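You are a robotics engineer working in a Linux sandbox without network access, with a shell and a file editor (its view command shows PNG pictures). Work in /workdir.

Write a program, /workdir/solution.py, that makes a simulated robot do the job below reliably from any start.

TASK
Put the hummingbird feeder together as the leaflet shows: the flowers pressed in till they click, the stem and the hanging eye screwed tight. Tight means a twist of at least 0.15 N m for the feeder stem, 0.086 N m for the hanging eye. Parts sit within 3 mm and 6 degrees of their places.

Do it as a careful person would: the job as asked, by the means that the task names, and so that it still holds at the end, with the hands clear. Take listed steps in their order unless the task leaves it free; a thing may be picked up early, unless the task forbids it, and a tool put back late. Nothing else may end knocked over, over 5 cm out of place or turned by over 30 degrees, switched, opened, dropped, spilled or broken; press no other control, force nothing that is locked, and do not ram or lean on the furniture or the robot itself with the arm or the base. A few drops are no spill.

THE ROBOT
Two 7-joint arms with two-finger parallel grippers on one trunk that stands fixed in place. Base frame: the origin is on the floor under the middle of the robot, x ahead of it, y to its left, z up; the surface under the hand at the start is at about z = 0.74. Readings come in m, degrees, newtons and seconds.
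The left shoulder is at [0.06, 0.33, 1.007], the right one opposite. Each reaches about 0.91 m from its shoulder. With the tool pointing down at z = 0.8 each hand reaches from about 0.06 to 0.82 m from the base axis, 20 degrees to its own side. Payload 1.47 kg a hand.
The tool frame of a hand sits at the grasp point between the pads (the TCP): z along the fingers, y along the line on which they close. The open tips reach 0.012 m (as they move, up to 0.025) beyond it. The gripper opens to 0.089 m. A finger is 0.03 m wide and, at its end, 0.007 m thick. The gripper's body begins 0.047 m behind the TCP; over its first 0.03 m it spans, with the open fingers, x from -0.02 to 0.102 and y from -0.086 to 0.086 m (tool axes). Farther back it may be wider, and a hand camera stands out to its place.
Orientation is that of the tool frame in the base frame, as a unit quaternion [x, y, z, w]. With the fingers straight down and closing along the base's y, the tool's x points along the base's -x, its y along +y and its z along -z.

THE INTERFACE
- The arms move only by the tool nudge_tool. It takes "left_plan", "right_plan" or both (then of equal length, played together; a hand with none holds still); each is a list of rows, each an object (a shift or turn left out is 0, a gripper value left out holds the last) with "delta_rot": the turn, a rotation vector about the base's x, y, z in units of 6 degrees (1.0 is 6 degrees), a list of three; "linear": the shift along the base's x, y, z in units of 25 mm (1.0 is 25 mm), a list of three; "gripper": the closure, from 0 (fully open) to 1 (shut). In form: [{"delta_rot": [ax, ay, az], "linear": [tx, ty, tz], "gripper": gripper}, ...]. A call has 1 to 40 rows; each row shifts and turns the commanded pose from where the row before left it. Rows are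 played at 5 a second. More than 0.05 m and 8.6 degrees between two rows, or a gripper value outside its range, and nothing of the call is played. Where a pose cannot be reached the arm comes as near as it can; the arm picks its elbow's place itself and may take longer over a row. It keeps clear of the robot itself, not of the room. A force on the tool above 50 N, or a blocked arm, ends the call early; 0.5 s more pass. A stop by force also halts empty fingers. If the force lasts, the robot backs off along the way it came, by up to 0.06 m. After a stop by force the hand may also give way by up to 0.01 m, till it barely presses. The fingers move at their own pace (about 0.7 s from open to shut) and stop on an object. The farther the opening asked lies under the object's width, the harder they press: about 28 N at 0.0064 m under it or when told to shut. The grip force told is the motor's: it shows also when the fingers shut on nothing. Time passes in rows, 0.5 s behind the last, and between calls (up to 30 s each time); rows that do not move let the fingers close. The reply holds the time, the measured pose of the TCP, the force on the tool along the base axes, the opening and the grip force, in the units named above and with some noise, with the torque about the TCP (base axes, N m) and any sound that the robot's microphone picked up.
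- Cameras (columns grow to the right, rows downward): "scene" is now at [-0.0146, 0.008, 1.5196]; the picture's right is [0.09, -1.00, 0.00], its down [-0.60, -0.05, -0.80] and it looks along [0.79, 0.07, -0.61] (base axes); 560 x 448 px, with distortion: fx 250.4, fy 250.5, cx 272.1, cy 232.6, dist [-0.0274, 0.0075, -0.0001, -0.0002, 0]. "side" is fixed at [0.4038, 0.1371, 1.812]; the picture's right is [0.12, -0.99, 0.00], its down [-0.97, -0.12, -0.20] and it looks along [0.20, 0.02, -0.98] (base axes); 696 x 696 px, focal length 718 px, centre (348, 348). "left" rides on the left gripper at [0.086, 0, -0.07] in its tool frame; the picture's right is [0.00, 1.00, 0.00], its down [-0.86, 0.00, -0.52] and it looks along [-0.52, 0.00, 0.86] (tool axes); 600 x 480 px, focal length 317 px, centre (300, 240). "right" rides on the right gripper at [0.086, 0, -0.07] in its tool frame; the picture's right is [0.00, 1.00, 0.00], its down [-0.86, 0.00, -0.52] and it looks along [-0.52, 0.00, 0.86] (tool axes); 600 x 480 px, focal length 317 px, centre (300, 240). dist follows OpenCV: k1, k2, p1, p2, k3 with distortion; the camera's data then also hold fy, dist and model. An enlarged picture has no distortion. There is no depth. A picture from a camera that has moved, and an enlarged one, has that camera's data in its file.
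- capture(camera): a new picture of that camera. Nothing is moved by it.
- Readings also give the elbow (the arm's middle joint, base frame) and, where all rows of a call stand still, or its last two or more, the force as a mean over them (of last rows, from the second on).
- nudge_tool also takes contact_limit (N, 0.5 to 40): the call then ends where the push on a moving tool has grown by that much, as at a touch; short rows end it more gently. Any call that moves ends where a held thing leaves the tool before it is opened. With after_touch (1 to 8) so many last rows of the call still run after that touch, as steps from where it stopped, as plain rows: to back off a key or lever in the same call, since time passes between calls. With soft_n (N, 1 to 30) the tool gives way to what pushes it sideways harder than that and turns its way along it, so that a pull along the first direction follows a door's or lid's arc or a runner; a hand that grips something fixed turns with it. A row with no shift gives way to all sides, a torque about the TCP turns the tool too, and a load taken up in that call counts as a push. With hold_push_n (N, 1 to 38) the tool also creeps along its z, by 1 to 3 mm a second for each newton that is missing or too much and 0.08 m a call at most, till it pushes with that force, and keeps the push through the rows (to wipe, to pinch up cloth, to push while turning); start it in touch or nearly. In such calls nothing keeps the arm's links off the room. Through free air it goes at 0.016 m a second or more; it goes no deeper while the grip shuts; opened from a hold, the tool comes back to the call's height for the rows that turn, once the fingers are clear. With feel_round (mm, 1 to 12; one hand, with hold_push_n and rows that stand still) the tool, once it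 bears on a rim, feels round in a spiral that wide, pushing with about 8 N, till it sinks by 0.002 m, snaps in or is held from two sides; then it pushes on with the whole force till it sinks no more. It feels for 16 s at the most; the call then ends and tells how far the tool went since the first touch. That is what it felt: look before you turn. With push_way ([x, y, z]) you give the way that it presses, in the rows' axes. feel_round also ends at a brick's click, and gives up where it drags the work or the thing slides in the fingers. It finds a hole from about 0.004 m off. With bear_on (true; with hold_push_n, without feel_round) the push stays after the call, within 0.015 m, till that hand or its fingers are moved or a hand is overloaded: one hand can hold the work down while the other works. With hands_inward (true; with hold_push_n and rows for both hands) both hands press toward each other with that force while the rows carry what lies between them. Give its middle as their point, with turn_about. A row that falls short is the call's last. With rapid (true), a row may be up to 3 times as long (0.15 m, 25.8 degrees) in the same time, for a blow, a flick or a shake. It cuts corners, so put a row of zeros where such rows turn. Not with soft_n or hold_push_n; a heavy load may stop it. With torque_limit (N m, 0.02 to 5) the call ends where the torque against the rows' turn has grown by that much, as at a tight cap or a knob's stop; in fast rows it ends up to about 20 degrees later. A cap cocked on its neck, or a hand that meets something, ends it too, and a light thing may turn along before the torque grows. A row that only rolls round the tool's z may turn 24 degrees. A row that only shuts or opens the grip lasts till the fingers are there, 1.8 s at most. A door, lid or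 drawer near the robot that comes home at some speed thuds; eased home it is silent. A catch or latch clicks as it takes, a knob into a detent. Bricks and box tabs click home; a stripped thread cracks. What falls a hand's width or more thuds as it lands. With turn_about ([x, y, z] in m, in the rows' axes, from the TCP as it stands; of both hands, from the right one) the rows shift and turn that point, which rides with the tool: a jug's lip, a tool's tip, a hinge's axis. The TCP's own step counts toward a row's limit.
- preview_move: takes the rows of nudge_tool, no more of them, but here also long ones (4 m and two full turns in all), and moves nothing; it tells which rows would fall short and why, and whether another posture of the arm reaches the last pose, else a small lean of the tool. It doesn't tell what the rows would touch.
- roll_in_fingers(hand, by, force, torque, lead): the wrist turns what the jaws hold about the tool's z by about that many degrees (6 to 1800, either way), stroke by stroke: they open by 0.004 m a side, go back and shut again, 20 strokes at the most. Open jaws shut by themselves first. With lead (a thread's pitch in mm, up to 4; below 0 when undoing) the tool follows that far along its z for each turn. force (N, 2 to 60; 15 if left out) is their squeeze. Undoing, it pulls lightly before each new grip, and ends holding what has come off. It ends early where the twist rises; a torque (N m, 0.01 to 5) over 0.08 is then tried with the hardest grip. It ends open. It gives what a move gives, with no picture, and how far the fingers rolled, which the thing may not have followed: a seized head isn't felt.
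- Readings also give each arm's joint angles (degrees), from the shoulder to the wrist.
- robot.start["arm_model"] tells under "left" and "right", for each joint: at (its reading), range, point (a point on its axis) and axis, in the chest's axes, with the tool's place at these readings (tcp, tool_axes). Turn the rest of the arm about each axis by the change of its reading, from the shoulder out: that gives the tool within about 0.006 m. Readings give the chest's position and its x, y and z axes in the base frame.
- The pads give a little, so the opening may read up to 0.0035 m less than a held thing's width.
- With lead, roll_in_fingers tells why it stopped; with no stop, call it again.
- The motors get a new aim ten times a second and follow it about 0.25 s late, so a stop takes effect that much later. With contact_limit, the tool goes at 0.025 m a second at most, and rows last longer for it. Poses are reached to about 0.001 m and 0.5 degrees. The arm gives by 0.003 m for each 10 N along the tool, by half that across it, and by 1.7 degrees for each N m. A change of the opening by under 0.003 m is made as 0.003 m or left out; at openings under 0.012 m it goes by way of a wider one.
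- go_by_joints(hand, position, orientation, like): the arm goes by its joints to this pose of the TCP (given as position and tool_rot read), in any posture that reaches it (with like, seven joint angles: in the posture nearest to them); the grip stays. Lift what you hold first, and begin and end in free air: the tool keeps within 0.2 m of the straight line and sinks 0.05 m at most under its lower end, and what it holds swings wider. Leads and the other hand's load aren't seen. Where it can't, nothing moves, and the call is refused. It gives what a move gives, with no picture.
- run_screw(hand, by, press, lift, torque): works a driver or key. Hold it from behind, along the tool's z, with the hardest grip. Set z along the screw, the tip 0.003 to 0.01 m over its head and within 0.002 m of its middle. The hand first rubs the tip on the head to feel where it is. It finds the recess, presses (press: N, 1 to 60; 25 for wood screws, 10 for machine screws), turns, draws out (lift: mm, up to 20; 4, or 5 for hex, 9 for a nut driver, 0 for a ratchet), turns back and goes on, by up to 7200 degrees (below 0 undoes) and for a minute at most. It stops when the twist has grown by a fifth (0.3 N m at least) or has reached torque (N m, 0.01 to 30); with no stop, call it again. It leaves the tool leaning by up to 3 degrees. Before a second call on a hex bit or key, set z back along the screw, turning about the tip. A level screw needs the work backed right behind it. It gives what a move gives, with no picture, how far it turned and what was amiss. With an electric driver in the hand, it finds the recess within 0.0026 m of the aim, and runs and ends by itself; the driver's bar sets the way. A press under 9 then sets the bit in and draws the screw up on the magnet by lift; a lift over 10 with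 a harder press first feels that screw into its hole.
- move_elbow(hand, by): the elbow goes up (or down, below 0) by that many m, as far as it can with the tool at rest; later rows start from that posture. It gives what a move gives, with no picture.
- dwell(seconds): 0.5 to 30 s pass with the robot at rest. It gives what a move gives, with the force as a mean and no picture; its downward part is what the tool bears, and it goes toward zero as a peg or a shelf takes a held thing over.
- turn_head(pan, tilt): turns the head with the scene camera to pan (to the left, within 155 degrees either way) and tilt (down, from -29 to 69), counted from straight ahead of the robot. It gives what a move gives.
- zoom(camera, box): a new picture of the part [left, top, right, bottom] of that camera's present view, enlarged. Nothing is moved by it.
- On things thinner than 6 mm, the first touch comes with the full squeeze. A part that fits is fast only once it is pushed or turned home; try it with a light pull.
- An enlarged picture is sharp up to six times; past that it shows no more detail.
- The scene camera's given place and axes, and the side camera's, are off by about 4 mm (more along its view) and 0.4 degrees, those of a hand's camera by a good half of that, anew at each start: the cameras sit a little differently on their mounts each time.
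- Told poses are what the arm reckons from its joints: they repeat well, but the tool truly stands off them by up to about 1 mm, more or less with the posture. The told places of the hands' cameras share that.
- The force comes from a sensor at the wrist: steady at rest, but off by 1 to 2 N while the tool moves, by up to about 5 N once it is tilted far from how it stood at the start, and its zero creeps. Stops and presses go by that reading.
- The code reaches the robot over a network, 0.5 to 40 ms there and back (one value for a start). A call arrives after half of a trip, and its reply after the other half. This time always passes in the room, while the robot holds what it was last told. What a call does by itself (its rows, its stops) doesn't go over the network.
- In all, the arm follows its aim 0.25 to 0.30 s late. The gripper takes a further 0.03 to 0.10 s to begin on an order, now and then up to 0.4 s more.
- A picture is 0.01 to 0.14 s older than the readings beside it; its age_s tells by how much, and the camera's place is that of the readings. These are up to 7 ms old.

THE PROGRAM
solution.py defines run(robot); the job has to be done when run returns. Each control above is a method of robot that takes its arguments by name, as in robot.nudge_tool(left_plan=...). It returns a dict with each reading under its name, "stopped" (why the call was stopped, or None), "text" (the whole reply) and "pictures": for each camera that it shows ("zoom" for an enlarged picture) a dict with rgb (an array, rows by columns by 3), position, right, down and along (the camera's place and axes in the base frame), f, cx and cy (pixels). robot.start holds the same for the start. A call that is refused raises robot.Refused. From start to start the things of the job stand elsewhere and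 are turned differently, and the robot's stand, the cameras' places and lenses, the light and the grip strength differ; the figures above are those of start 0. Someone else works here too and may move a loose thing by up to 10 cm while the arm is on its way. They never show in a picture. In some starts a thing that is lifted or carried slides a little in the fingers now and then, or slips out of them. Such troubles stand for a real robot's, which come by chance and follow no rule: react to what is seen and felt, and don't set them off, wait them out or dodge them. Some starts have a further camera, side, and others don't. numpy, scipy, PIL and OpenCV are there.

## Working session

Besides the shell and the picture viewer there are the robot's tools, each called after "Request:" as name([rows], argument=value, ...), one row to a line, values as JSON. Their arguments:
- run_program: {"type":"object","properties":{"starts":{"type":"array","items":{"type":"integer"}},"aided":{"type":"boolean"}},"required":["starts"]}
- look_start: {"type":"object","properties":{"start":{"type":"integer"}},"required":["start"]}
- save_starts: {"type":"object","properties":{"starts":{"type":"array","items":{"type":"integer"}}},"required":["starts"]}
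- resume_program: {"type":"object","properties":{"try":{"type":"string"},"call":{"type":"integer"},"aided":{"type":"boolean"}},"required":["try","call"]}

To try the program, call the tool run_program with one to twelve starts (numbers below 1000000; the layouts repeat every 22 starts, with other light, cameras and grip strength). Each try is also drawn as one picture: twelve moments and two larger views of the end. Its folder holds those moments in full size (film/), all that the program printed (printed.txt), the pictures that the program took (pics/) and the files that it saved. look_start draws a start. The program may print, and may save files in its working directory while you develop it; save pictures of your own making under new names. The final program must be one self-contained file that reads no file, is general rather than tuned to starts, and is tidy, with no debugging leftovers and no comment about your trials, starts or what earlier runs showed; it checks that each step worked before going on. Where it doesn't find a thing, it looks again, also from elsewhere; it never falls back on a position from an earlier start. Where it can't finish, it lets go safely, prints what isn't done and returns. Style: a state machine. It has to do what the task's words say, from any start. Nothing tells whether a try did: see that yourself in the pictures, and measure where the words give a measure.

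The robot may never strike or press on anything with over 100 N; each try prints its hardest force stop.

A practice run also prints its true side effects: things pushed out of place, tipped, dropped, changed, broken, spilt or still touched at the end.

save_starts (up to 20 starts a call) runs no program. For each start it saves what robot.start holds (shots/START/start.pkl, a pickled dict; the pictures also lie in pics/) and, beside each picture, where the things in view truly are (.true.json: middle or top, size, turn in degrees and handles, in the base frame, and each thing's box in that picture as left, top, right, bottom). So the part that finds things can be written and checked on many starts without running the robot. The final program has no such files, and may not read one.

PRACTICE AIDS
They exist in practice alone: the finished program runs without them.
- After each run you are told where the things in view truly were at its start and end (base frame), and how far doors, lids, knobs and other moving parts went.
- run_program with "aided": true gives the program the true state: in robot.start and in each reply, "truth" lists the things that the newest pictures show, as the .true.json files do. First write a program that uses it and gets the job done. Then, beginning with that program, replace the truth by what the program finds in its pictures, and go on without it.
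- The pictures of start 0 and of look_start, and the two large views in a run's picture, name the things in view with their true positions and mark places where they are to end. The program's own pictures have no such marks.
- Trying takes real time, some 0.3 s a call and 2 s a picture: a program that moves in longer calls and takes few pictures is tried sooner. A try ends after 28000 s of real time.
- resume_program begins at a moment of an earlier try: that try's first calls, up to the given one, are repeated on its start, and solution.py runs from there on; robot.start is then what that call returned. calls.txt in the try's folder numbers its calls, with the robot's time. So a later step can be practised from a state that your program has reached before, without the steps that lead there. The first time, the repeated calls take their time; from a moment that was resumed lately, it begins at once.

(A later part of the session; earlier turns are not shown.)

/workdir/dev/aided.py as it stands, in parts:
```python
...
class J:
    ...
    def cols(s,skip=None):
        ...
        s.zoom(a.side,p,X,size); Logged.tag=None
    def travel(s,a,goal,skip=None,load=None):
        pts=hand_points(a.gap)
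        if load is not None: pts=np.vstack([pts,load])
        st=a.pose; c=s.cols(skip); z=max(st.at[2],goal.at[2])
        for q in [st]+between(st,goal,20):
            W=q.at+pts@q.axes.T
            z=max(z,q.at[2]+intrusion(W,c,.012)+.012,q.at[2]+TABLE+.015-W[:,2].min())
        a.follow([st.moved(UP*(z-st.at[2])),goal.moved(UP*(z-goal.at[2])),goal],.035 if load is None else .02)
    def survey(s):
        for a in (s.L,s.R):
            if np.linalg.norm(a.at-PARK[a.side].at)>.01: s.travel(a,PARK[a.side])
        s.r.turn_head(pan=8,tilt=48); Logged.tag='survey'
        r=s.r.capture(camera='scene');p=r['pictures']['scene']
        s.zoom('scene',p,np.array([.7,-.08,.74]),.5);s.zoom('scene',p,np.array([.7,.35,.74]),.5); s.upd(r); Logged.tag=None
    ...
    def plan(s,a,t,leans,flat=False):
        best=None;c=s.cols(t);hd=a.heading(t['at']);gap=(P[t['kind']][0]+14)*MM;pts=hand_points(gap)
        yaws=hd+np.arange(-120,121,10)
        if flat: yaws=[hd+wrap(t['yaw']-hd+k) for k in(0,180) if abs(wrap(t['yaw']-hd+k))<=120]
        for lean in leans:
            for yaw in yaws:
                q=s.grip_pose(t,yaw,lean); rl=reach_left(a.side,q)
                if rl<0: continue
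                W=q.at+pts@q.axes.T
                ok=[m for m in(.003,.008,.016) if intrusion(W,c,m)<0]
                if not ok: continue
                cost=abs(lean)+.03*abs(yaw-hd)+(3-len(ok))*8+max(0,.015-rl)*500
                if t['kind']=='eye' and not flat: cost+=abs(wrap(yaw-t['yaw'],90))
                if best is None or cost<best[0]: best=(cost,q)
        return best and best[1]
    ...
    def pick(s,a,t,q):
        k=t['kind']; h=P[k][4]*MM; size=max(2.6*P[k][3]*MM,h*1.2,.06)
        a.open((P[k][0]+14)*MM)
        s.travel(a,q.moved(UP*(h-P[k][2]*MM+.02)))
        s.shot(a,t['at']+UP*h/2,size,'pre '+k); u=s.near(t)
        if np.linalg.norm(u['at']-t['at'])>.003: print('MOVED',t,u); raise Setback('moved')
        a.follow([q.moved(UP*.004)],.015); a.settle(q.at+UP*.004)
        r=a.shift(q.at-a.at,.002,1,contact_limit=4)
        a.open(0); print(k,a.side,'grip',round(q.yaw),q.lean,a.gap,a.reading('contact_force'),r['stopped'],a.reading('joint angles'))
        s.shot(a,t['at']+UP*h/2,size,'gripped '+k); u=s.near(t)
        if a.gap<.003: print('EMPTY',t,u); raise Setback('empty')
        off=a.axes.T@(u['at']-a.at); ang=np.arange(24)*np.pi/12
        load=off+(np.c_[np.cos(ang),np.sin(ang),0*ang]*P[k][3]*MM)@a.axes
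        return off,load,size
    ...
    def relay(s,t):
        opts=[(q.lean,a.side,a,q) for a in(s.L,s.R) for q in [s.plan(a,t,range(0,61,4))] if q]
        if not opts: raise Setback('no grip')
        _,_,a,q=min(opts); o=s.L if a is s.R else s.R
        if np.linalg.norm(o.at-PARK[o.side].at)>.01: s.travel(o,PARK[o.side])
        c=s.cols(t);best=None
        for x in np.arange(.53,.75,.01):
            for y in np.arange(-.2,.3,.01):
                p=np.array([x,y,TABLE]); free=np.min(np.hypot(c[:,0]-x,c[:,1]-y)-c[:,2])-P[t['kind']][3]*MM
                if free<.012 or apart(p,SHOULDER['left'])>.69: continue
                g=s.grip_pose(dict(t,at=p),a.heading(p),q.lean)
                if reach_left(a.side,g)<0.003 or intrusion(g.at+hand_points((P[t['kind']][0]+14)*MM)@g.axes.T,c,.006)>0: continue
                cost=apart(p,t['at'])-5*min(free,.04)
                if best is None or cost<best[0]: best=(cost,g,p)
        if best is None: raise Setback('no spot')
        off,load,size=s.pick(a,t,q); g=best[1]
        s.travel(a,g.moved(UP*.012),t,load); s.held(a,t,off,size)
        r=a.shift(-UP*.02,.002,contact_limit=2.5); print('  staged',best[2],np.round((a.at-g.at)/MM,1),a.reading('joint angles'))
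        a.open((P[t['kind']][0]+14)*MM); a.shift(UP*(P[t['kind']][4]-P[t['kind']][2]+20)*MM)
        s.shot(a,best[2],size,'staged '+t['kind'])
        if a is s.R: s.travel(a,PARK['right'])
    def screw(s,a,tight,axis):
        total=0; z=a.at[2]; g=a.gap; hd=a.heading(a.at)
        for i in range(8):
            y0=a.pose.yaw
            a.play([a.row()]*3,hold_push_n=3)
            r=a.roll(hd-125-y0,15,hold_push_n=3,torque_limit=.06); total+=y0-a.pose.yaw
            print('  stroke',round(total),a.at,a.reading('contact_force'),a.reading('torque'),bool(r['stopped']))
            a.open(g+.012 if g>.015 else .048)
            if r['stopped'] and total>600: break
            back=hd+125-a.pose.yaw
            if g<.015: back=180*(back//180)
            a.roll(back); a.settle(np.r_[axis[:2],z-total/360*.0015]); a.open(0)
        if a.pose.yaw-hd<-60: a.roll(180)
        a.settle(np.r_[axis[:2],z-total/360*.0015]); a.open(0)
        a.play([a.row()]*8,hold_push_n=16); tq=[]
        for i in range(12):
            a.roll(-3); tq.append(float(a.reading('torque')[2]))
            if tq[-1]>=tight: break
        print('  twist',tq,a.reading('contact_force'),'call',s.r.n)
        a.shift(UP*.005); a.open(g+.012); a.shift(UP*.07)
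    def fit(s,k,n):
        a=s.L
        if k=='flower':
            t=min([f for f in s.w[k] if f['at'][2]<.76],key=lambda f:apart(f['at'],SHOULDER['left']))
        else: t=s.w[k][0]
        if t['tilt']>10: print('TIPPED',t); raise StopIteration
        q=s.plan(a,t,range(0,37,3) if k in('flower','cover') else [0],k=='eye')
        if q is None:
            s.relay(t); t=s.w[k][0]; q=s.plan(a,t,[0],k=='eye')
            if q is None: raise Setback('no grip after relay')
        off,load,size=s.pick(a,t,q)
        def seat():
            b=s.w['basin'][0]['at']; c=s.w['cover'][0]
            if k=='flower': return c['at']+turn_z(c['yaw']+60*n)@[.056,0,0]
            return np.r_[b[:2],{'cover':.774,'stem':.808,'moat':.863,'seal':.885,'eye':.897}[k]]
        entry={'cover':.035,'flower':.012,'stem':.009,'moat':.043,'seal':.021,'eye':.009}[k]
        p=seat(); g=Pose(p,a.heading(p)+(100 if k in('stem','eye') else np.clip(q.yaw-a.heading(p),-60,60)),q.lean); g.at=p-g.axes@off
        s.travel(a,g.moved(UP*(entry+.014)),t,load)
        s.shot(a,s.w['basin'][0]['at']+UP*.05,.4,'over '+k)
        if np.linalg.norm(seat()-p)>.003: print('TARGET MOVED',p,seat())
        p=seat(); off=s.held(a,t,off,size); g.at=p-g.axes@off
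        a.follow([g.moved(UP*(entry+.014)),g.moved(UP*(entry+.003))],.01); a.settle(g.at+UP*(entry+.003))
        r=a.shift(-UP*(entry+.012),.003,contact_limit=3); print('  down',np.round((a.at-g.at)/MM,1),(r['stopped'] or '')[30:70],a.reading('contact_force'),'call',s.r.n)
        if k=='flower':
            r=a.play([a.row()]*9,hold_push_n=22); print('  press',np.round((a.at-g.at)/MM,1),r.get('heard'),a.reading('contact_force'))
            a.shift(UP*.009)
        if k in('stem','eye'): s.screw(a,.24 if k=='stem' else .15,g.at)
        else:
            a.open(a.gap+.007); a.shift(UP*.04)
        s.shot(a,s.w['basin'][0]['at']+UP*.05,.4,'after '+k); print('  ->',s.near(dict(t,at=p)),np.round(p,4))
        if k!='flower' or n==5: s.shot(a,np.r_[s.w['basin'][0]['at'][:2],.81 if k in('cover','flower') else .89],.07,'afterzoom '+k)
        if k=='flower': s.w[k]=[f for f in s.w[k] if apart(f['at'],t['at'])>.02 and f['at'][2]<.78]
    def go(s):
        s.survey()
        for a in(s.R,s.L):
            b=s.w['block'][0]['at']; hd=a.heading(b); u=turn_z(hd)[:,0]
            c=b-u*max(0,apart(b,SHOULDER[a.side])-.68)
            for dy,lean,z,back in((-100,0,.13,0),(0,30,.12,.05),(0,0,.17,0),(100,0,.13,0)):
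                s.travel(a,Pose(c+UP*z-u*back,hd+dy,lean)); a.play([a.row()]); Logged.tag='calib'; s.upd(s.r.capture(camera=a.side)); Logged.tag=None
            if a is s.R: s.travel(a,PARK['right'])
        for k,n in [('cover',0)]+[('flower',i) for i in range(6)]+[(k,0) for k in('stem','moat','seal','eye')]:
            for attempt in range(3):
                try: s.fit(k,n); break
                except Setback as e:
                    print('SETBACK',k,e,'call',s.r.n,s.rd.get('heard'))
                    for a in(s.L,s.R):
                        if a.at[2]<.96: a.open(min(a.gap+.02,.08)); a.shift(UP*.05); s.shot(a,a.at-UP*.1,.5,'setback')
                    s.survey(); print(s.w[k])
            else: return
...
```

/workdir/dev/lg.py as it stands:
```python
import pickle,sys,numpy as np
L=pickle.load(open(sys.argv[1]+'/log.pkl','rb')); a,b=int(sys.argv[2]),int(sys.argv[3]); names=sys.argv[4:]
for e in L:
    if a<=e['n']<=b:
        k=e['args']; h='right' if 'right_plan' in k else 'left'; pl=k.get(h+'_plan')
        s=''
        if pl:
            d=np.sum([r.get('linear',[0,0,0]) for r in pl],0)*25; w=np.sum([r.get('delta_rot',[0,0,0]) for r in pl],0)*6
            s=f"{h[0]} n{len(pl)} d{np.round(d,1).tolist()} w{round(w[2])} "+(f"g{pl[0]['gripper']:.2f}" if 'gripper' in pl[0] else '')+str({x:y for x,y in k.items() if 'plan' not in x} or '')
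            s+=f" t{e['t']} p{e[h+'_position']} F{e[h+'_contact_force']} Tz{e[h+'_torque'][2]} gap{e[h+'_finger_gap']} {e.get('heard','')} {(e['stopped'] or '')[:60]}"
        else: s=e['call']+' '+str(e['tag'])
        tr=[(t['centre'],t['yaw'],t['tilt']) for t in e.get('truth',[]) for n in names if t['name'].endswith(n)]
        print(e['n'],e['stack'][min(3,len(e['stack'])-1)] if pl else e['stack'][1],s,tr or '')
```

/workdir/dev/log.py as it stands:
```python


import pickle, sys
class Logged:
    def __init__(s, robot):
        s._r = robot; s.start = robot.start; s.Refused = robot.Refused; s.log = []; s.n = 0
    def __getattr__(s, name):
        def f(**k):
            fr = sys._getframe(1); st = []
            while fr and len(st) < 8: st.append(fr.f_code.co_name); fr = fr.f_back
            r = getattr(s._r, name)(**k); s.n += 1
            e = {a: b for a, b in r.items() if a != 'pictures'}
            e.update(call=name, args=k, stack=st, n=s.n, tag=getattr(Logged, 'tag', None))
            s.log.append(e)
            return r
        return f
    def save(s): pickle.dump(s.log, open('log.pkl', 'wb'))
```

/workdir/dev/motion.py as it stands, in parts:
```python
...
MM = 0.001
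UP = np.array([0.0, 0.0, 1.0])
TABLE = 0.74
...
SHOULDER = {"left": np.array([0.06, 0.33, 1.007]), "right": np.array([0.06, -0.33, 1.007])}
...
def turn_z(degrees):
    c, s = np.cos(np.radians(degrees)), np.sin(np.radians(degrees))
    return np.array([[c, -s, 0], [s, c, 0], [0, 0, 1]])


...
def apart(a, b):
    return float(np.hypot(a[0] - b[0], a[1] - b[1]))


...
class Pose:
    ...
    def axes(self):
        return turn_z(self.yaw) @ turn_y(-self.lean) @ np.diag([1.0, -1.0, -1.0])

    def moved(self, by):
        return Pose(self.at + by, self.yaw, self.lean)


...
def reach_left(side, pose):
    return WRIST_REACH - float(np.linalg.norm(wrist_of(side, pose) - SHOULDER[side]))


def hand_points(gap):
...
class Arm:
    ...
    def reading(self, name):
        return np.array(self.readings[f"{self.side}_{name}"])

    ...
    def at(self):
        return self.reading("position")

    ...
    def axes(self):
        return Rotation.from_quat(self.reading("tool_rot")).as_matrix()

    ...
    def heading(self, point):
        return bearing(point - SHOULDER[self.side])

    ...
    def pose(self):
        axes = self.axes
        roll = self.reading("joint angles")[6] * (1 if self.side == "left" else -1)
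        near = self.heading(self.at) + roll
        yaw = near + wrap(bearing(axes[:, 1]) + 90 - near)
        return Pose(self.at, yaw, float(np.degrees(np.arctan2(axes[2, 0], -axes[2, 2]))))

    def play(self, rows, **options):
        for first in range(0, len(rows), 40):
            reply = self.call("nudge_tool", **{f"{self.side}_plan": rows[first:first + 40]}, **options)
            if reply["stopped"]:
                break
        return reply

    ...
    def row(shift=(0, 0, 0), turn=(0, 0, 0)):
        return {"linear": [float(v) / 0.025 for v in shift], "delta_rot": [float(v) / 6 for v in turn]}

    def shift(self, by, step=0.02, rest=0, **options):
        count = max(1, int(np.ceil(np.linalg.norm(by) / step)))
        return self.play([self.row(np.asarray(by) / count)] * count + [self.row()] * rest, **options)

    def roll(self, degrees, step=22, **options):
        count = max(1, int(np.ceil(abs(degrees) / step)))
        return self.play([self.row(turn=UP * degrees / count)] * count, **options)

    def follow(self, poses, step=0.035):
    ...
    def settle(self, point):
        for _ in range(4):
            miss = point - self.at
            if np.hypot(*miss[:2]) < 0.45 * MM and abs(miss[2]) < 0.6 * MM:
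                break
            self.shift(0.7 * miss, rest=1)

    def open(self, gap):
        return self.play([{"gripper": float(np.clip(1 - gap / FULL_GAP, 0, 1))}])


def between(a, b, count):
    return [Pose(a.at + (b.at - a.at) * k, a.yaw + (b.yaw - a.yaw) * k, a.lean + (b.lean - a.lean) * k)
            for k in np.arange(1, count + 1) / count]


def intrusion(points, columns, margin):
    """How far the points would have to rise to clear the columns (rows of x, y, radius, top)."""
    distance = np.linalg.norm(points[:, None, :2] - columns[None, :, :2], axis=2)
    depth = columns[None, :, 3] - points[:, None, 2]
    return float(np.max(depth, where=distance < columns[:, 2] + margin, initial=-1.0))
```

```bash
cd /workdir
python3 - <<'E'
s=open('dev/aided.py').read()
a=s.index('    def travel');b=s.index('    def survey')
s=s[:a]+'''    def travel(s,a,goal,skip=None,load=None):
        pts=hand_points(a.gap)
        if load is not None: pts=np.vstack([pts,load])
        st=a.pose; c=s.cols(skip)
        for z in np.arange(min(st.at[2],goal.at[2]),1.1,.01):
            ends=[q.moved(UP*max(0,z-q.at[2])) for q in(st,goal)]
            for q in ends:
                while reach_left(a.side,q)<-.002: q.at=q.at-.002*turn_z(a.heading(q.at))[:,0]
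            Ws=[q.at+pts@q.axes.T for q in [ends[0]]+between(*ends,24)]
            if all(max(intrusion(W,c,.010),TABLE-W[:,2].min())<-.010 for W in Ws): break
        a.follow(ends+[goal],.035 if load is None else .02)
'''+s[b:]
a=s.index('    def screw');b=s.index('    def fit')
s=s[:a]+'''    def screw(s,a,tight,axis):
        total=0; z=a.at[2]; g=a.gap; hd=a.heading(a.at); done=False
        for i in range(14):
            y0=a.pose.yaw
            a.play([a.row()]*3,hold_push_n=3)
            r=a.roll(hd-90-y0,15,hold_push_n=3,torque_limit=.065)
            print('  stroke',round(total+y0-a.pose.yaw),a.at,a.reading('contact_force'),a.reading('torque'),bool(r['stopped']))
            if r['stopped'] and total+y0-a.pose.yaw>500:
                a.play([a.row(-.002/8*turn_z(hd)[:,0])]*8,hold_push_n=16); tq=[]
                for i in range(14):
                    a.roll(-3); tq.append(float(a.reading('torque')[2]))
                    if tq[-1]>=tight: done=True; break
                print('  twist',tq,a.reading('contact_force'),'call',s.r.n)
                a.shift(UP*.005)
            total+=y0-a.pose.yaw
            a.open(g+.014 if g>.015 or done else .048)
            if done: break
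            a.roll(180); a.settle(np.r_[axis[:2],z-total/360*.0015]); a.open(0)
        a.shift(UP*.05-.005*turn_z(hd)[:,0])
'''+s[b:]
s=s.replace("rl=reach_left(a.side,q)\n","rl=min(reach_left(a.side,q),reach_left(a.side,q.moved(UP*.06)))\n")
s=s.replace("(100 if k in","(90 if k in")
s=s.replace("""            r=a.play([a.row()]*9,hold_push_n=22); print('  press',np.round((a.at-g.at)/MM,1),r.get('heard'),a.reading('contact_force'))
            a.shift(UP*.009)""","""            if 'heard' not in r:
                r=a.play([a.row(-.0025/8*turn_z(a.heading(p))[:,0])]*8,hold_push_n=20); print('  press',np.round((a.at-g.at)/MM,1),r.get('heard'),a.reading('contact_force'))
                a.shift(UP*.008)""")
s=s.replace("if t['tilt']>10: print('TIPPED',t); raise StopIteration","""if t['tilt']>10:
            print('TIPPED',t)
            if k=='flower': s.w[k].remove(t)
            return""")
s=s.replace("t=min([f for f in s.w[k] if f['at'][2]<.76],key=lambda f:apart(f['at'],SHOULDER['left']))","t=min([f for f in s.w[k] if f['at'][2]<.76],key=lambda f:apart(f['at'],SHOULDER['left'])+f['tilt'],default=None)\n            if t is None: return")
s=s.replace("or apart(p,SHOULDER['left'])>.69","or apart(p,SHOULDER['left'])>.685")
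s=s.replace("print('MOVED',t,u);","print('MOVED',k,t['at'],u['at'],s.r.n);").replace("s.survey(); print(s.w[k])","s.survey(); print([(t['at'].tolist(),t['tilt']) for t in s.w[k]])")
open('dev/aided.py','w').write(s)
E
cat dev/motion.py dev/log.py dev/aided.py > solution.py; python3 -c "import solution"
```

```text
(no output)
```

Request:
run_program(starts=[2,3,4,5,7,9,12,16], aided=true)

```text
start 2: the program ran to its end; ended at 170 s after 123 calls; force stops 0; side effects: none; picture: runs/013_start2/film.png
truly, at the start (base frame, m): feeder basin middle [0.719, 0.16, 0.778], turned -96.0 degrees; feeder cover middle [0.726, 0.426, 0.755], turned -71.0 degrees; ant moat middle [0.808, -0.087, 0.753], turned -73.0 degrees; moat seal middle [0.755, -0.183, 0.744], turned -94.0 degrees; feeder flower middle [0.597, -0.061, 0.757], turned -79.0 degrees; feeder flower middle [0.61, -0.124, 0.757], turned -79.0 degrees; feeder flower middle [0.622, -0.187, 0.757], turned -79.0 degrees; feeder flower middle [0.66, -0.049, 0.757], turned -79.0 degrees; feeder flower middle [0.672, -0.112, 0.757], turned -79.0 degrees; feeder flower middle [0.685, -0.174, 0.757], turned -79.0 degrees; feeder stem middle [0.79, -0.015, 0.791], turned -99.0 degrees; hanging eye middle [0.809, -0.216, 0.764], turned -60.0 degrees; flower block middle [0.641, -0.118, 0.749], turned -79.0 degrees
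truly, at the end (base frame, m): feeder basin middle [0.72, 0.16, 0.778], turned -96.0 degrees; feeder cover middle [0.721, 0.16, 0.789], turned -71.0 degrees; ant moat middle [0.808, -0.087, 0.753], turned -73.0 degrees; moat seal middle [0.755, -0.183, 0.744], turned -94.0 degrees; feeder flower middle [0.739, 0.107, 0.785], turned -79.0 degrees; feeder flower middle [0.762, 0.159, 0.802], turned -171.0 degrees; feeder flower middle [0.622, -0.187, 0.757], turned -79.0 degrees; feeder flower middle [0.776, 0.149, 0.786], turned -80.0 degrees; feeder flower middle [0.777, 0.148, 0.808], turned -79.0 degrees; feeder flower middle [0.684, -0.175, 0.757], turned -79.0 degrees; feeder stem middle [0.79, -0.015, 0.791], turned -99.0 degrees; hanging eye middle [0.809, -0.216, 0.764], turned -60.0 degrees

start 3: the program ran to its end; ended at 571 s after 419 calls; force stops 0; side effects: none; picture: runs/013_start3/film.png
truly, at the start (base frame, m): feeder basin middle [0.7, 0.166, 0.778], turned -82.0 degrees; feeder cover middle [0.643, 0.418, 0.755], turned -79.0 degrees; ant moat middle [0.782, -0.103, 0.753], turned -119.0 degrees; moat seal middle [0.762, -0.171, 0.744], turned -114.0 degrees; feeder flower middle [0.604, 0.019, 0.757], turned -94.0 degrees; feeder flower middle [0.6, -0.044, 0.757], turned -94.0 degrees; feeder flower middle [0.596, -0.108, 0.757], turned -94.0 degrees; feeder flower middle [0.668, 0.015, 0.757], turned -94.0 degrees; feeder flower middle [0.664, -0.048, 0.757], turned -94.0 degrees; feeder flower middle [0.66, -0.112, 0.757], turned -94.0 degrees; feeder stem middle [0.78, 0.005, 0.791], turned -97.0 degrees; hanging eye middle [0.764, -0.238, 0.764], turned -69.0 degrees; flower block middle [0.632, -0.046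, 0.749], turned -94.0 degrees
truly, at the end (base frame, m): feeder basin middle [0.706, 0.161, 0.778], turned -98.0 degrees; feeder cover middle [0.705, 0.161, 0.789], turned -96.0 degrees; ant moat middle [0.706, 0.161, 0.876], turned -101.0 degrees; moat seal middle [0.705, 0.162, 0.89], turned -153.0 degrees; feeder flower middle [0.7, 0.105, 0.785], turned -110.0 degrees; feeder flower middle [0.751, 0.128, 0.785], turned -109.0 degrees; feeder flower middle [0.711, 0.216, 0.785], turned -110.0 degrees; feeder flower middle [0.756, 0.184, 0.785], turned -102.0 degrees; feeder flower middle [0.66, 0.194, 0.785], turned -110.0 degrees; feeder flower middle [0.654, 0.138, 0.785], turned -110.0 degrees; feeder stem middle [0.706, 0.161, 0.855], turned -19.0 degrees; hanging eye middle [0.706, 0.161, 0.918], turned 63.0 degrees; flower block middle [0.632, -0.046, 0.749], turned -94.0 degrees; feeder leaflet middle [1.014, 0.121, 0.873], turned -82.0 degrees

start 4: the program ran to its end; ended at 575 s after 407 calls; force stops 0; side effects: none; picture: runs/013_start4/film.png
truly, at the start (base frame, m): feeder basin middle [0.7, 0.157, 0.778], turned -88.0 degrees; feeder cover middle [0.669, 0.437, 0.755], turned -75.0 degrees; ant moat middle [0.758, -0.058, 0.753], turned -73.0 degrees; moat seal middle [0.739, -0.199, 0.744], turned -98.0 degrees; feeder flower middle [0.592, -0.027, 0.757], turned -89.0 degrees; feeder flower middle [0.594, -0.091, 0.757], turned -89.0 degrees; feeder flower middle [0.595, -0.155, 0.757], turned -89.0 degrees; feeder flower middle [0.656, -0.026, 0.757], turned -89.0 degrees; feeder flower middle [0.658, -0.09, 0.757], turned -89.0 degrees; feeder flower middle [0.659, -0.154, 0.757], turned -89.0 degrees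; feeder stem middle [0.77, 0.019, 0.791], turned -61.0 degrees; hanging eye middle [0.796, -0.15, 0.764], turned -77.0 degrees; flower block middle [0.626, -0.09, 0.749], turned -89.0 degrees
truly, at the end (base frame, m): feeder basin middle [0.708, 0.157, 0.778], turned -89.0 degrees; feeder cover middle [0.708, 0.156, 0.789], turned -76.0 degrees; ant moat middle [0.708, 0.157, 0.876], turned -57.0 degrees; moat seal middle [0.708, 0.157, 0.89], turned -68.0 degrees; feeder flower middle [0.722, 0.102, 0.785], turned -89.0 degrees; feeder flower middle [0.762, 0.141, 0.785], turned -91.0 degrees; feeder flower middle [0.694, 0.21, 0.785], turned -89.0 degrees; feeder flower middle [0.748, 0.195, 0.785], turned -90.0 degrees; feeder flower middle [0.654, 0.171, 0.785], turned -89.0 degrees; feeder flower middle [0.668, 0.117, 0.785], turned -89.0 degrees; feeder stem middle [0.708, 0.157, 0.855], turned 40.0 degrees; hanging eye middle [0.708, 0.157, 0.918], turned 35.0 degrees; feeder leaflet middle [0.981, 0.067, 0.873], turned -94.0 degrees; flower block middle [0.626, -0.089, 0.749], turned -89.0 degrees

start 5: the program ran to its end; ended at 183 s after 138 calls; force stops 0; side effects: none; picture: runs/013_start5/film.png
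truly, at the start (base frame, m): feeder basin middle [0.721, 0.145, 0.778], turned -97.0 degrees; feeder cover middle [0.663, 0.421, 0.755], turned -123.0 degrees; ant moat middle [0.819, -0.018, 0.753], turned -59.0 degrees; moat seal middle [0.736, -0.105, 0.744], turned -120.0 degrees; feeder flower middle [0.606, -0.025, 0.757], turned -99.0 degrees; feeder flower middle [0.596, -0.088, 0.757], turned -99.0 degrees; feeder flower middle [0.587, -0.152, 0.757], turned -99.0 degrees; feeder flower middle [0.669, -0.035, 0.757], turned -99.0 degrees; feeder flower middle [0.66, -0.098, 0.757], turned -99.0 degrees; feeder flower middle [0.65, -0.161, 0.757], turned -99.0 degrees; feeder stem middle [0.883, 0.075, 0.791], turned -103.0 degrees; hanging eye middle [0.715, -0.227, 0.764], turned -121.0 degrees; flower block middle [0.628, -0.093, 0.749], turned -99.0 degrees
truly, at the end (base frame, m): feeder basin middle [0.723, 0.144, 0.778], turned -97.0 degrees; feeder cover middle [0.723, 0.143, 0.789], turned -123.0 degrees; ant moat middle [0.819, -0.018, 0.753], turned -59.0 degrees; moat seal middle [0.736, -0.105, 0.744], turned -120.0 degrees; feeder flower middle [0.692, 0.096, 0.785], turned -99.0 degrees; feeder flower middle [0.748, 0.093, 0.785], turned -116.0 degrees; feeder flower middle [0.749, 0.093, 0.807], turned -99.0 degrees; feeder flower middle [0.782, 0.129, 0.797], turned 18.0 degrees; feeder flower middle [0.659, -0.098, 0.757], turned -99.0 degrees; feeder flower middle [0.65, -0.162, 0.757], turned -99.0 degrees; feeder stem middle [0.883, 0.075, 0.791], turned -103.0 degrees; hanging eye middle [0.715, -0.227, 0.764], turned -121.0 degrees

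start 7: the program ran to its end; ended at 565 s after 414 calls; force stops 0; side effects: none; picture: runs/013_start7/film.png
truly, at the start (base frame, m): feeder basin middle [0.689, 0.142, 0.778], turned -80.0 degrees; feeder cover middle [0.765, 0.401, 0.755], turned -113.0 degrees; ant moat middle [0.804, -0.074, 0.753], turned -65.0 degrees; moat seal middle [0.739, -0.148, 0.744], turned -61.0 degrees; feeder flower middle [0.606, -0.035, 0.757], turned -116.0 degrees; feeder flower middle [0.577, -0.092, 0.757], turned -116.0 degrees; feeder flower middle [0.549, -0.15, 0.757], turned -116.0 degrees; feeder flower middle [0.663, -0.064, 0.757], turned -116.0 degrees; feeder flower middle [0.634, -0.121, 0.757], turned -116.0 degrees; feeder flower middle [0.606, -0.178, 0.757], turned -116.0 degrees; feeder stem middle [0.865, 0.067, 0.791], turned -111.0 degrees; hanging eye middle [0.897, -0.142, 0.764], turned -107.0 degrees; flower block middle [0.606, -0.107, 0.749], turned -116.0 degrees
truly, at the end (base frame, m): feeder basin middle [0.697, 0.139, 0.778], turned -88.0 degrees; feeder cover middle [0.698, 0.139, 0.789], turned -121.0 degrees; ant moat middle [0.698, 0.139, 0.876], turned -53.0 degrees; moat seal middle [0.698, 0.139, 0.89], turned -48.0 degrees; feeder flower middle [0.669, 0.091, 0.785], turned -124.0 degrees; feeder flower middle [0.725, 0.09, 0.785], turned -125.0 degrees; feeder flower middle [0.754, 0.138, 0.785], turned -125.0 degrees; feeder flower middle [0.726, 0.187, 0.785], turned -126.0 degrees; feeder flower middle [0.67, 0.188, 0.785], turned -125.0 degrees; feeder flower middle [0.642, 0.14, 0.785], turned -125.0 degrees; feeder stem middle [0.697, 0.139, 0.855], turned -79.0 degrees; hanging eye middle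 [0.697, 0.139, 0.918], turned 59.0 degrees; flower block middle [0.606, -0.106, 0.749], turned -117.0 degrees; feeder leaflet middle [1.04, 0.138, 0.873], turned -86.0 degrees

start 9: the program crashed; ended at 211 s after 164 calls; force stops 0; side effects: none; picture: runs/013_start9/film.png
truly, at the start (base frame, m): feeder basin middle [0.7, 0.149, 0.778], turned -88.0 degrees; feeder cover middle [0.765, 0.385, 0.755], turned -89.0 degrees; ant moat middle [0.834, -0.111, 0.753], turned -74.0 degrees; moat seal middle [0.654, -0.222, 0.744], turned -93.0 degrees; feeder flower middle [0.618, -0.001, 0.757], turned -112.0 degrees; feeder flower middle [0.595, -0.06, 0.757], turned -112.0 degrees; feeder flower middle [0.571, -0.12, 0.757], turned -112.0 degrees; feeder flower middle [0.678, -0.025, 0.757], turned -112.0 degrees; feeder flower middle [0.654, -0.084, 0.757], turned -112.0 degrees; feeder flower middle [0.63, -0.144, 0.757], turned -112.0 degrees; feeder stem middle [0.792, 0.016, 0.791], turned -65.0 degrees; hanging eye middle [0.783, -0.233, 0.764], turned -107.0 degrees; flower block middle [0.624, -0.072, 0.749], turned -112.0 degrees
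truly, at the end (base frame, m): feeder basin middle [0.705, 0.149, 0.778], turned -88.0 degrees; feeder cover middle [0.705, 0.149, 0.789], turned -93.0 degrees; ant moat middle [0.834, -0.111, 0.753], turned -74.0 degrees; moat seal middle [0.654, -0.222, 0.744], turned -93.0 degrees; feeder flower middle [0.702, 0.093, 0.785], turned -113.0 degrees; feeder flower middle [0.752, 0.118, 0.785], turned -113.0 degrees; feeder flower middle [0.755, 0.174, 0.785], turned -112.0 degrees; feeder flower middle [0.708, 0.205, 0.785], turned -111.0 degrees; feeder flower middle [0.658, 0.18, 0.785], turned -112.0 degrees; feeder flower middle [0.643, -0.026, 0.767], turned -99.0 degrees; feeder stem middle [0.792, 0.016, 0.791], turned -65.0 degrees; hanging eye middle [0.783, -0.233, 0.764], turned -107.0 degrees
 0.0931 0.774 ]
flower left grip -36 0 0.0297 [0.2 0.  0. ] None [38.  49.8 -3.  73.6  3.2 56.8 -1.7]
  down [ 0.  -0.5  1.4] the force on the tool changed by as much [-0.1 -0.3  0.2] call 83
  press [ 0.3 -0.6 -0.1] snap [-3.7  0.7 19.7]
  -> {'kind': 'flower', 'at': array([0.749, 0.119, 0.774]), 'yaw': -112.0, 'tilt': 0} [0.7485 0.1193 0.774 ]
flower left grip -41 0 0.0297 [ 0.1 -0.1 -0.1] None [41.2 54.6  0.4 65.  -0.4 60.4  0. ]
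  down [ 0.5 -0.4  1.5] the force on the tool changed by as much [ 0.2 -0.1  0.6] call 107
  press [ 0.9 -0.3  0.2] snap [-4.3  1.2 19.7]
  -> {'kind': 'flower', 'at': array([0.752, 0.176, 0.774]), 'yaw': -111.0, 'tilt': 0} [0.7514 0.1753 0.774 ]
flower left grip -30 3 0.0297 [0.2 0.  0. ] None [30.4 60.5 -1.  54.8  0.7 61.8  0.1]
SLID flower [2.9 0.6 0.6] 2 0.0297 123
  down [ 0.8 -0.2  1.1] the force on the tool changed by as much [-0.1  0.2  1.2] call 125
  press [ 1.7 -0.6 -0.4] snap [-6.1  1.1 19.4]
  -> {'kind': 'flower', 'at': array([0.707, 0.205, 0.774]), 'yaw': -111.0, 'tilt': 0} [0.705 0.206 0.774]
flower left grip -35 6 0.0297 [ 0.   0.  -0.1] None [33.6 59.7  2.4 57.2 -2.1 57.2  0.8]
  down [ 0.5 -0.   1.2] the force on the tool changed by as much [0.1 0.  0.8] call 143
  press [ 2.2 -0.5 -0.2] snap [-5.   1.6 19. ]
  -> {'kind': 'flower', 'at': array([0.658, 0.18 , 0.774]), 'yaw': -112.0, 'tilt': 0} [0.657  0.1805 0.774 ]
flower left grip -40 9 0.0297 [ 0.1 -0.1  0.1] None [37.4 62.1  4.6 53.7 -4.9 55.1  1.9]
SETBACK flower stopped in row 12 (left hand): the held thing left the tool; the commanded pose is now the measured one call 156 snap
[([0.702, 0.093, 0.774], 0), ([0.752, 0.118, 0.774], 0), ([0.755, 0.174, 0.774], 0), ([0.708, 0.205, 0.774], 0), ([0.658, 0.18, 0.774], 0), ([0.643, -0.026, 0.745], 49)]
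TIPPED {'kind': 'flower', 'at': array([ 0.643, -0.026,  0.745]), 'yaw': -99.0, 'tilt': 49}
Traceback (most recent call last):
  File "solution.py", line 391, in run
    try: J(r).go()
         ~~~~~~~^^
  File "solution.py", line 382, in go
    try: s.fit(k,n); break
         ~~~~~^^^^^
  File "solution.py", line 343, in fit
    if k=='flower': s.w[k].remove(t)
                    ~~~~~~~~~~~~~^^^
ValueError: The truth value of an array with more than one element is ambiguous. Use a.any() or a.all()

start 12: the program ran to its end; ended at 177 s after 130 calls; force stops 0; side effects: none; picture: runs/013_start12/film.png
truly, at the start (base frame, m): feeder basin middle [0.668, 0.137, 0.778], turned -77.0 degrees; feeder cover middle [0.673, 0.374, 0.755], turned -88.0 degrees; ant moat middle [0.777, -0.072, 0.753], turned -98.0 degrees; moat seal middle [0.722, -0.169, 0.744], turned -117.0 degrees; feeder flower middle [0.565, -0.014, 0.757], turned -98.0 degrees; feeder flower middle [0.556, -0.078, 0.757], turned -98.0 degrees; feeder flower middle [0.547, -0.141, 0.757], turned -98.0 degrees; feeder flower middle [0.628, -0.023, 0.757], turned -98.0 degrees; feeder flower middle [0.619, -0.086, 0.757], turned -98.0 degrees; feeder flower middle [0.611, -0.15, 0.757], turned -98.0 degrees; feeder stem middle [0.693, -0.011, 0.791], turned -98.0 degrees; hanging eye middle [0.693, -0.086, 0.764], turned -101.0 degrees; flower block middle [0.588, -0.082, 0.749], turned -98.0 degrees
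truly, at the end (base frame, m): feeder basin middle [0.723, 0.143, 0.778], turned -77.0 degrees; feeder cover middle [0.724, 0.143, 0.789], turned -88.0 degrees; ant moat middle [0.777, -0.072, 0.753], turned -98.0 degrees; moat seal middle [0.722, -0.169, 0.744], turned -117.0 degrees; feeder flower middle [0.725, 0.086, 0.785], turned -98.0 degrees; feeder flower middle [0.715, -0.071, 0.755], turned -91.0 degrees; feeder flower middle [0.78, 0.104, 0.797], turned -83.0 degrees; feeder flower middle [0.792, 0.073, 0.797], turned 173.0 degrees; feeder flower middle [0.619, -0.086, 0.757], turned -98.0 degrees; feeder flower middle [0.611, -0.15, 0.757], turned -98.0 degrees; feeder stem middle [0.693, -0.011, 0.791], turned -98.0 degrees; hanging eye middle [0.693, -0.086, 0.764], turned -101.0 degrees

start 16: the program ran to its end; ended at 177 s after 125 calls; force stops 0; side effects: none; picture: runs/013_start16/film.png
truly, at the start (base frame, m): feeder basin middle [0.708, 0.124, 0.778], turned -89.0 degrees; feeder cover middle [0.662, 0.429, 0.755], turned -107.0 degrees; ant moat middle [0.771, -0.033, 0.753], turned -78.0 degrees; moat seal middle [0.868, -0.073, 0.744], turned -120.0 degrees; feeder flower middle [0.558, -0.035, 0.757], turned -94.0 degrees; feeder flower middle [0.553, -0.099, 0.757], turned -94.0 degrees; feeder flower middle [0.548, -0.163, 0.757], turned -94.0 degrees; feeder flower middle [0.622, -0.04, 0.757], turned -94.0 degrees; feeder flower middle [0.617, -0.104, 0.757], turned -94.0 degrees; feeder flower middle [0.612, -0.168, 0.757], turned -94.0 degrees; feeder stem middle [0.681, -0.011, 0.791], turned -94.0 degrees; hanging eye middle [0.74, -0.222, 0.764], turned -116.0 degrees; flower block middle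 [0.585, -0.101, 0.749], turned -94.0 degrees
truly, at the end (base frame, m): feeder basin middle [0.708, 0.124, 0.778], turned -89.0 degrees; feeder cover middle [0.708, 0.124, 0.789], turned -103.0 degrees; ant moat middle [0.771, -0.035, 0.753], turned -78.0 degrees; moat seal middle [0.868, -0.073, 0.744], turned -120.0 degrees; feeder flower middle [0.695, 0.069, 0.785], turned -94.0 degrees; feeder flower middle [0.747, 0.098, 0.795], turned -91.0 degrees; feeder flower middle [0.727, 0.098, 0.795], turned -25.0 degrees; feeder flower middle [0.819, -0.023, 0.749], turned -55.0 degrees; feeder flower middle [0.617, -0.104, 0.757], turned -94.0 degrees; feeder flower middle [0.612, -0.168, 0.757], turned -94.0 degrees; feeder stem middle [0.681, -0.011, 0.791], turned -94.0 degrees; hanging eye middle [0.74, -0.222, 0.764], turned -116.0 degrees; flower block middle [0.585, -0.102, 0.749], turned -94.0 degrees
```

```bash
cd /workdir; for d in runs/013_*; do echo == $d; grep -E "SETB|SLID|MOVED|TIPP|EMPTY|twist|^\[|Error" $d/printed.txt | cut -c1-170; done
```

```text
== runs/013_start12
SETBACK flower the left hand fell short of its aim call 82 snap
[([0.725, 0.086, 0.774], 0), ([0.715, -0.071, 0.734], 90), ([0.547, -0.141, 0.746], 0), ([0.628, -0.023, 0.746], 0), ([0.619, -0.086, 0.746], 0), ([0.611, -0.15, 0.746], 
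SETBACK flower the left hand fell short of its aim call 102 snap
[([0.725, 0.086, 0.774], 0), ([0.715, -0.071, 0.734], 90), ([0.547, -0.141, 0.746], 0), ([0.789, 0.08, 0.786], 180), ([0.619, -0.086, 0.746], 0), ([0.611, -0.15, 0.746], 
SETBACK flower the left hand fell short of its aim call 122 snap
[([0.725, 0.086, 0.774], 0), ([0.715, -0.071, 0.734], 90), ([0.78, 0.104, 0.786], 180), ([0.792, 0.073, 0.786], 180), ([0.619, -0.086, 0.746], 0), ([0.611, -0.15, 0.746],
== runs/013_start16
SETBACK flower the left hand fell short of its aim call 78 snap
[([0.695, 0.069, 0.774], 0), ([0.736, 0.091, 0.786], 0), ([0.548, -0.163, 0.746], 0), ([0.622, -0.04, 0.746], 0), ([0.617, -0.104, 0.746], 0), ([0.612, -0.168, 0.746], 0)
SETBACK flower the left hand fell short of its aim call 98 snap
[([0.695, 0.069, 0.774], 0), ([0.745, 0.095, 0.773], 49), ([0.548, -0.163, 0.746], 0), ([0.819, -0.023, 0.726], 50), ([0.617, -0.104, 0.746], 0), ([0.612, -0.168, 0.746],
SETBACK flower the left hand fell short of its aim call 117 snap
[([0.695, 0.069, 0.774], 0), ([0.747, 0.098, 0.772], 50), ([0.727, 0.098, 0.774], 50), ([0.819, -0.023, 0.726], 50), ([0.617, -0.104, 0.746], 0), ([0.612, -0.168, 0.746],
== runs/013_start2
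SLID cover [-1.1 -0.2  1.5] 1 0.0292 44
SETBACK flower the left hand fell short of its aim call 76 snap
[([0.739, 0.107, 0.774], 0), ([0.61, -0.124, 0.746], 0), ([0.622, -0.187, 0.746], 0), ([0.775, 0.149, 0.775], 0), ([0.672, -0.112, 0.746], 0), ([0.685, -0.175, 0.746], 0)
SETBACK flower the left hand fell short of its aim call 96 snap
[([0.739, 0.107, 0.774], 0), ([0.766, 0.154, 0.797], 0), ([0.622, -0.187, 0.746], 0), ([0.776, 0.149, 0.775], 0), ([0.672, -0.112, 0.746], 0), ([0.685, -0.175, 0.746], 0)
SETBACK flower the left hand fell short of its aim call 115 snap
[([0.739, 0.107, 0.774], 0), ([0.762, 0.159, 0.782], 94), ([0.622, -0.187, 0.746], 0), ([0.776, 0.149, 0.775], 0), ([0.777, 0.148, 0.797], 0), ([0.684, -0.175, 0.746], 0)
== runs/013_start3
SLID flower [-1.6  0.   0.9] 1 0.0296 144
  twist [0.26] [-3.5  0.6 15.9] call 258
  twist [0.09, 0.14, 0.12, 0.15] [-0.4 -0.4 15.2] call 414
== runs/013_start4
  twist [0.2, 0.28] [-3.2 -0.3 15. ] call 245
  twist [0.15] [-3.4 -0.1 16.6] call 402
== runs/013_start5
SETBACK flower the left hand fell short of its aim call 88 snap
[([0.693, 0.097, 0.774], 0), ([0.745, 0.085, 0.773], 49), ([0.587, -0.152, 0.746], 0), ([0.669, -0.035, 0.746], 0), ([0.66, -0.098, 0.746], 0), ([0.65, -0.161, 0.746], 0)
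SETBACK flower the left hand fell short of its aim call 111 snap
[([0.692, 0.096, 0.774], 0), ([0.748, 0.093, 0.774], 0), ([0.586, -0.152, 0.746], 0), ([0.75, 0.092, 0.796], 0), ([0.659, -0.098, 0.746], 0), ([0.65, -0.162, 0.746], 0)]
SLID flower [0.5 0.2 0.8] 2 0.0296 129
SETBACK flower the left hand fell short of its aim call 130 snap
[([0.692, 0.096, 0.774], 0), ([0.748, 0.093, 0.774], 0), ([0.749, 0.093, 0.796], 0), ([0.782, 0.129, 0.786], 180), ([0.659, -0.098, 0.746], 0), ([0.65, -0.162, 0.746], 0)
== runs/013_start7
  twist [0.13, 0.17, 0.12, 0.1, 0.11, 0.15, 0.18, 0.24] [ 1.1 -0.1 11.1] call 253
MOVED seal [ 0.739 -0.148  0.74 ] [ 0.775 -0.216  0.74 ] 294
SETBACK seal moved call 294 snap
[([0.775, -0.216, 0.74], 0)]
  twist [0.1, 0.11, 0.14, 0.13, 0.17] [-3.2  1.3 15.2] call 409
== runs/013_start9
SLID flower [2.9 0.6 0.6] 2 0.0297 123
SETBACK flower stopped in row 12 (left hand): the held thing left the tool; the commanded pose is now the measured one call 156 snap
[([0.702, 0.093, 0.774], 0), ([0.752, 0.118, 0.774], 0), ([0.755, 0.174, 0.774], 0), ([0.708, 0.205, 0.774], 0), ([0.658, 0.18, 0.774], 0), ([0.643, -0.026, 0.745], 49)]
TIPPED {'kind': 'flower', 'at': array([ 0.643, -0.026,  0.745]), 'yaw': -99.0, 'tilt': 49}
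ValueError: The truth value of an array with more than one element is ambiguous. Use a.any() or a.all()
```

```bash
cd /workdir; ls; ls dev runs; du -sh runs; df -h . | tail -1
```

```text
dev
mont.py
pics
runs
shots
show.py
solution.py
start0
t.py
v
dev:
aided.py
base.py
e1.py
e2.py
e3.py
e4.py
e5.py
e6.py
lg.py
log.py
motion.py
util.py

runs:
003_start1
004_start1
005_start1
006_start1
007_start1
008_start1
009_start1
010_start1
011_start5
012_start0
012_start1
012_start6
012_start8
013_start12
013_start16
013_start2
013_start3
013_start4
013_start5
013_start7
013_start9
252M	runs
/dev/vda        252G  1.8G   80G   3% /
```

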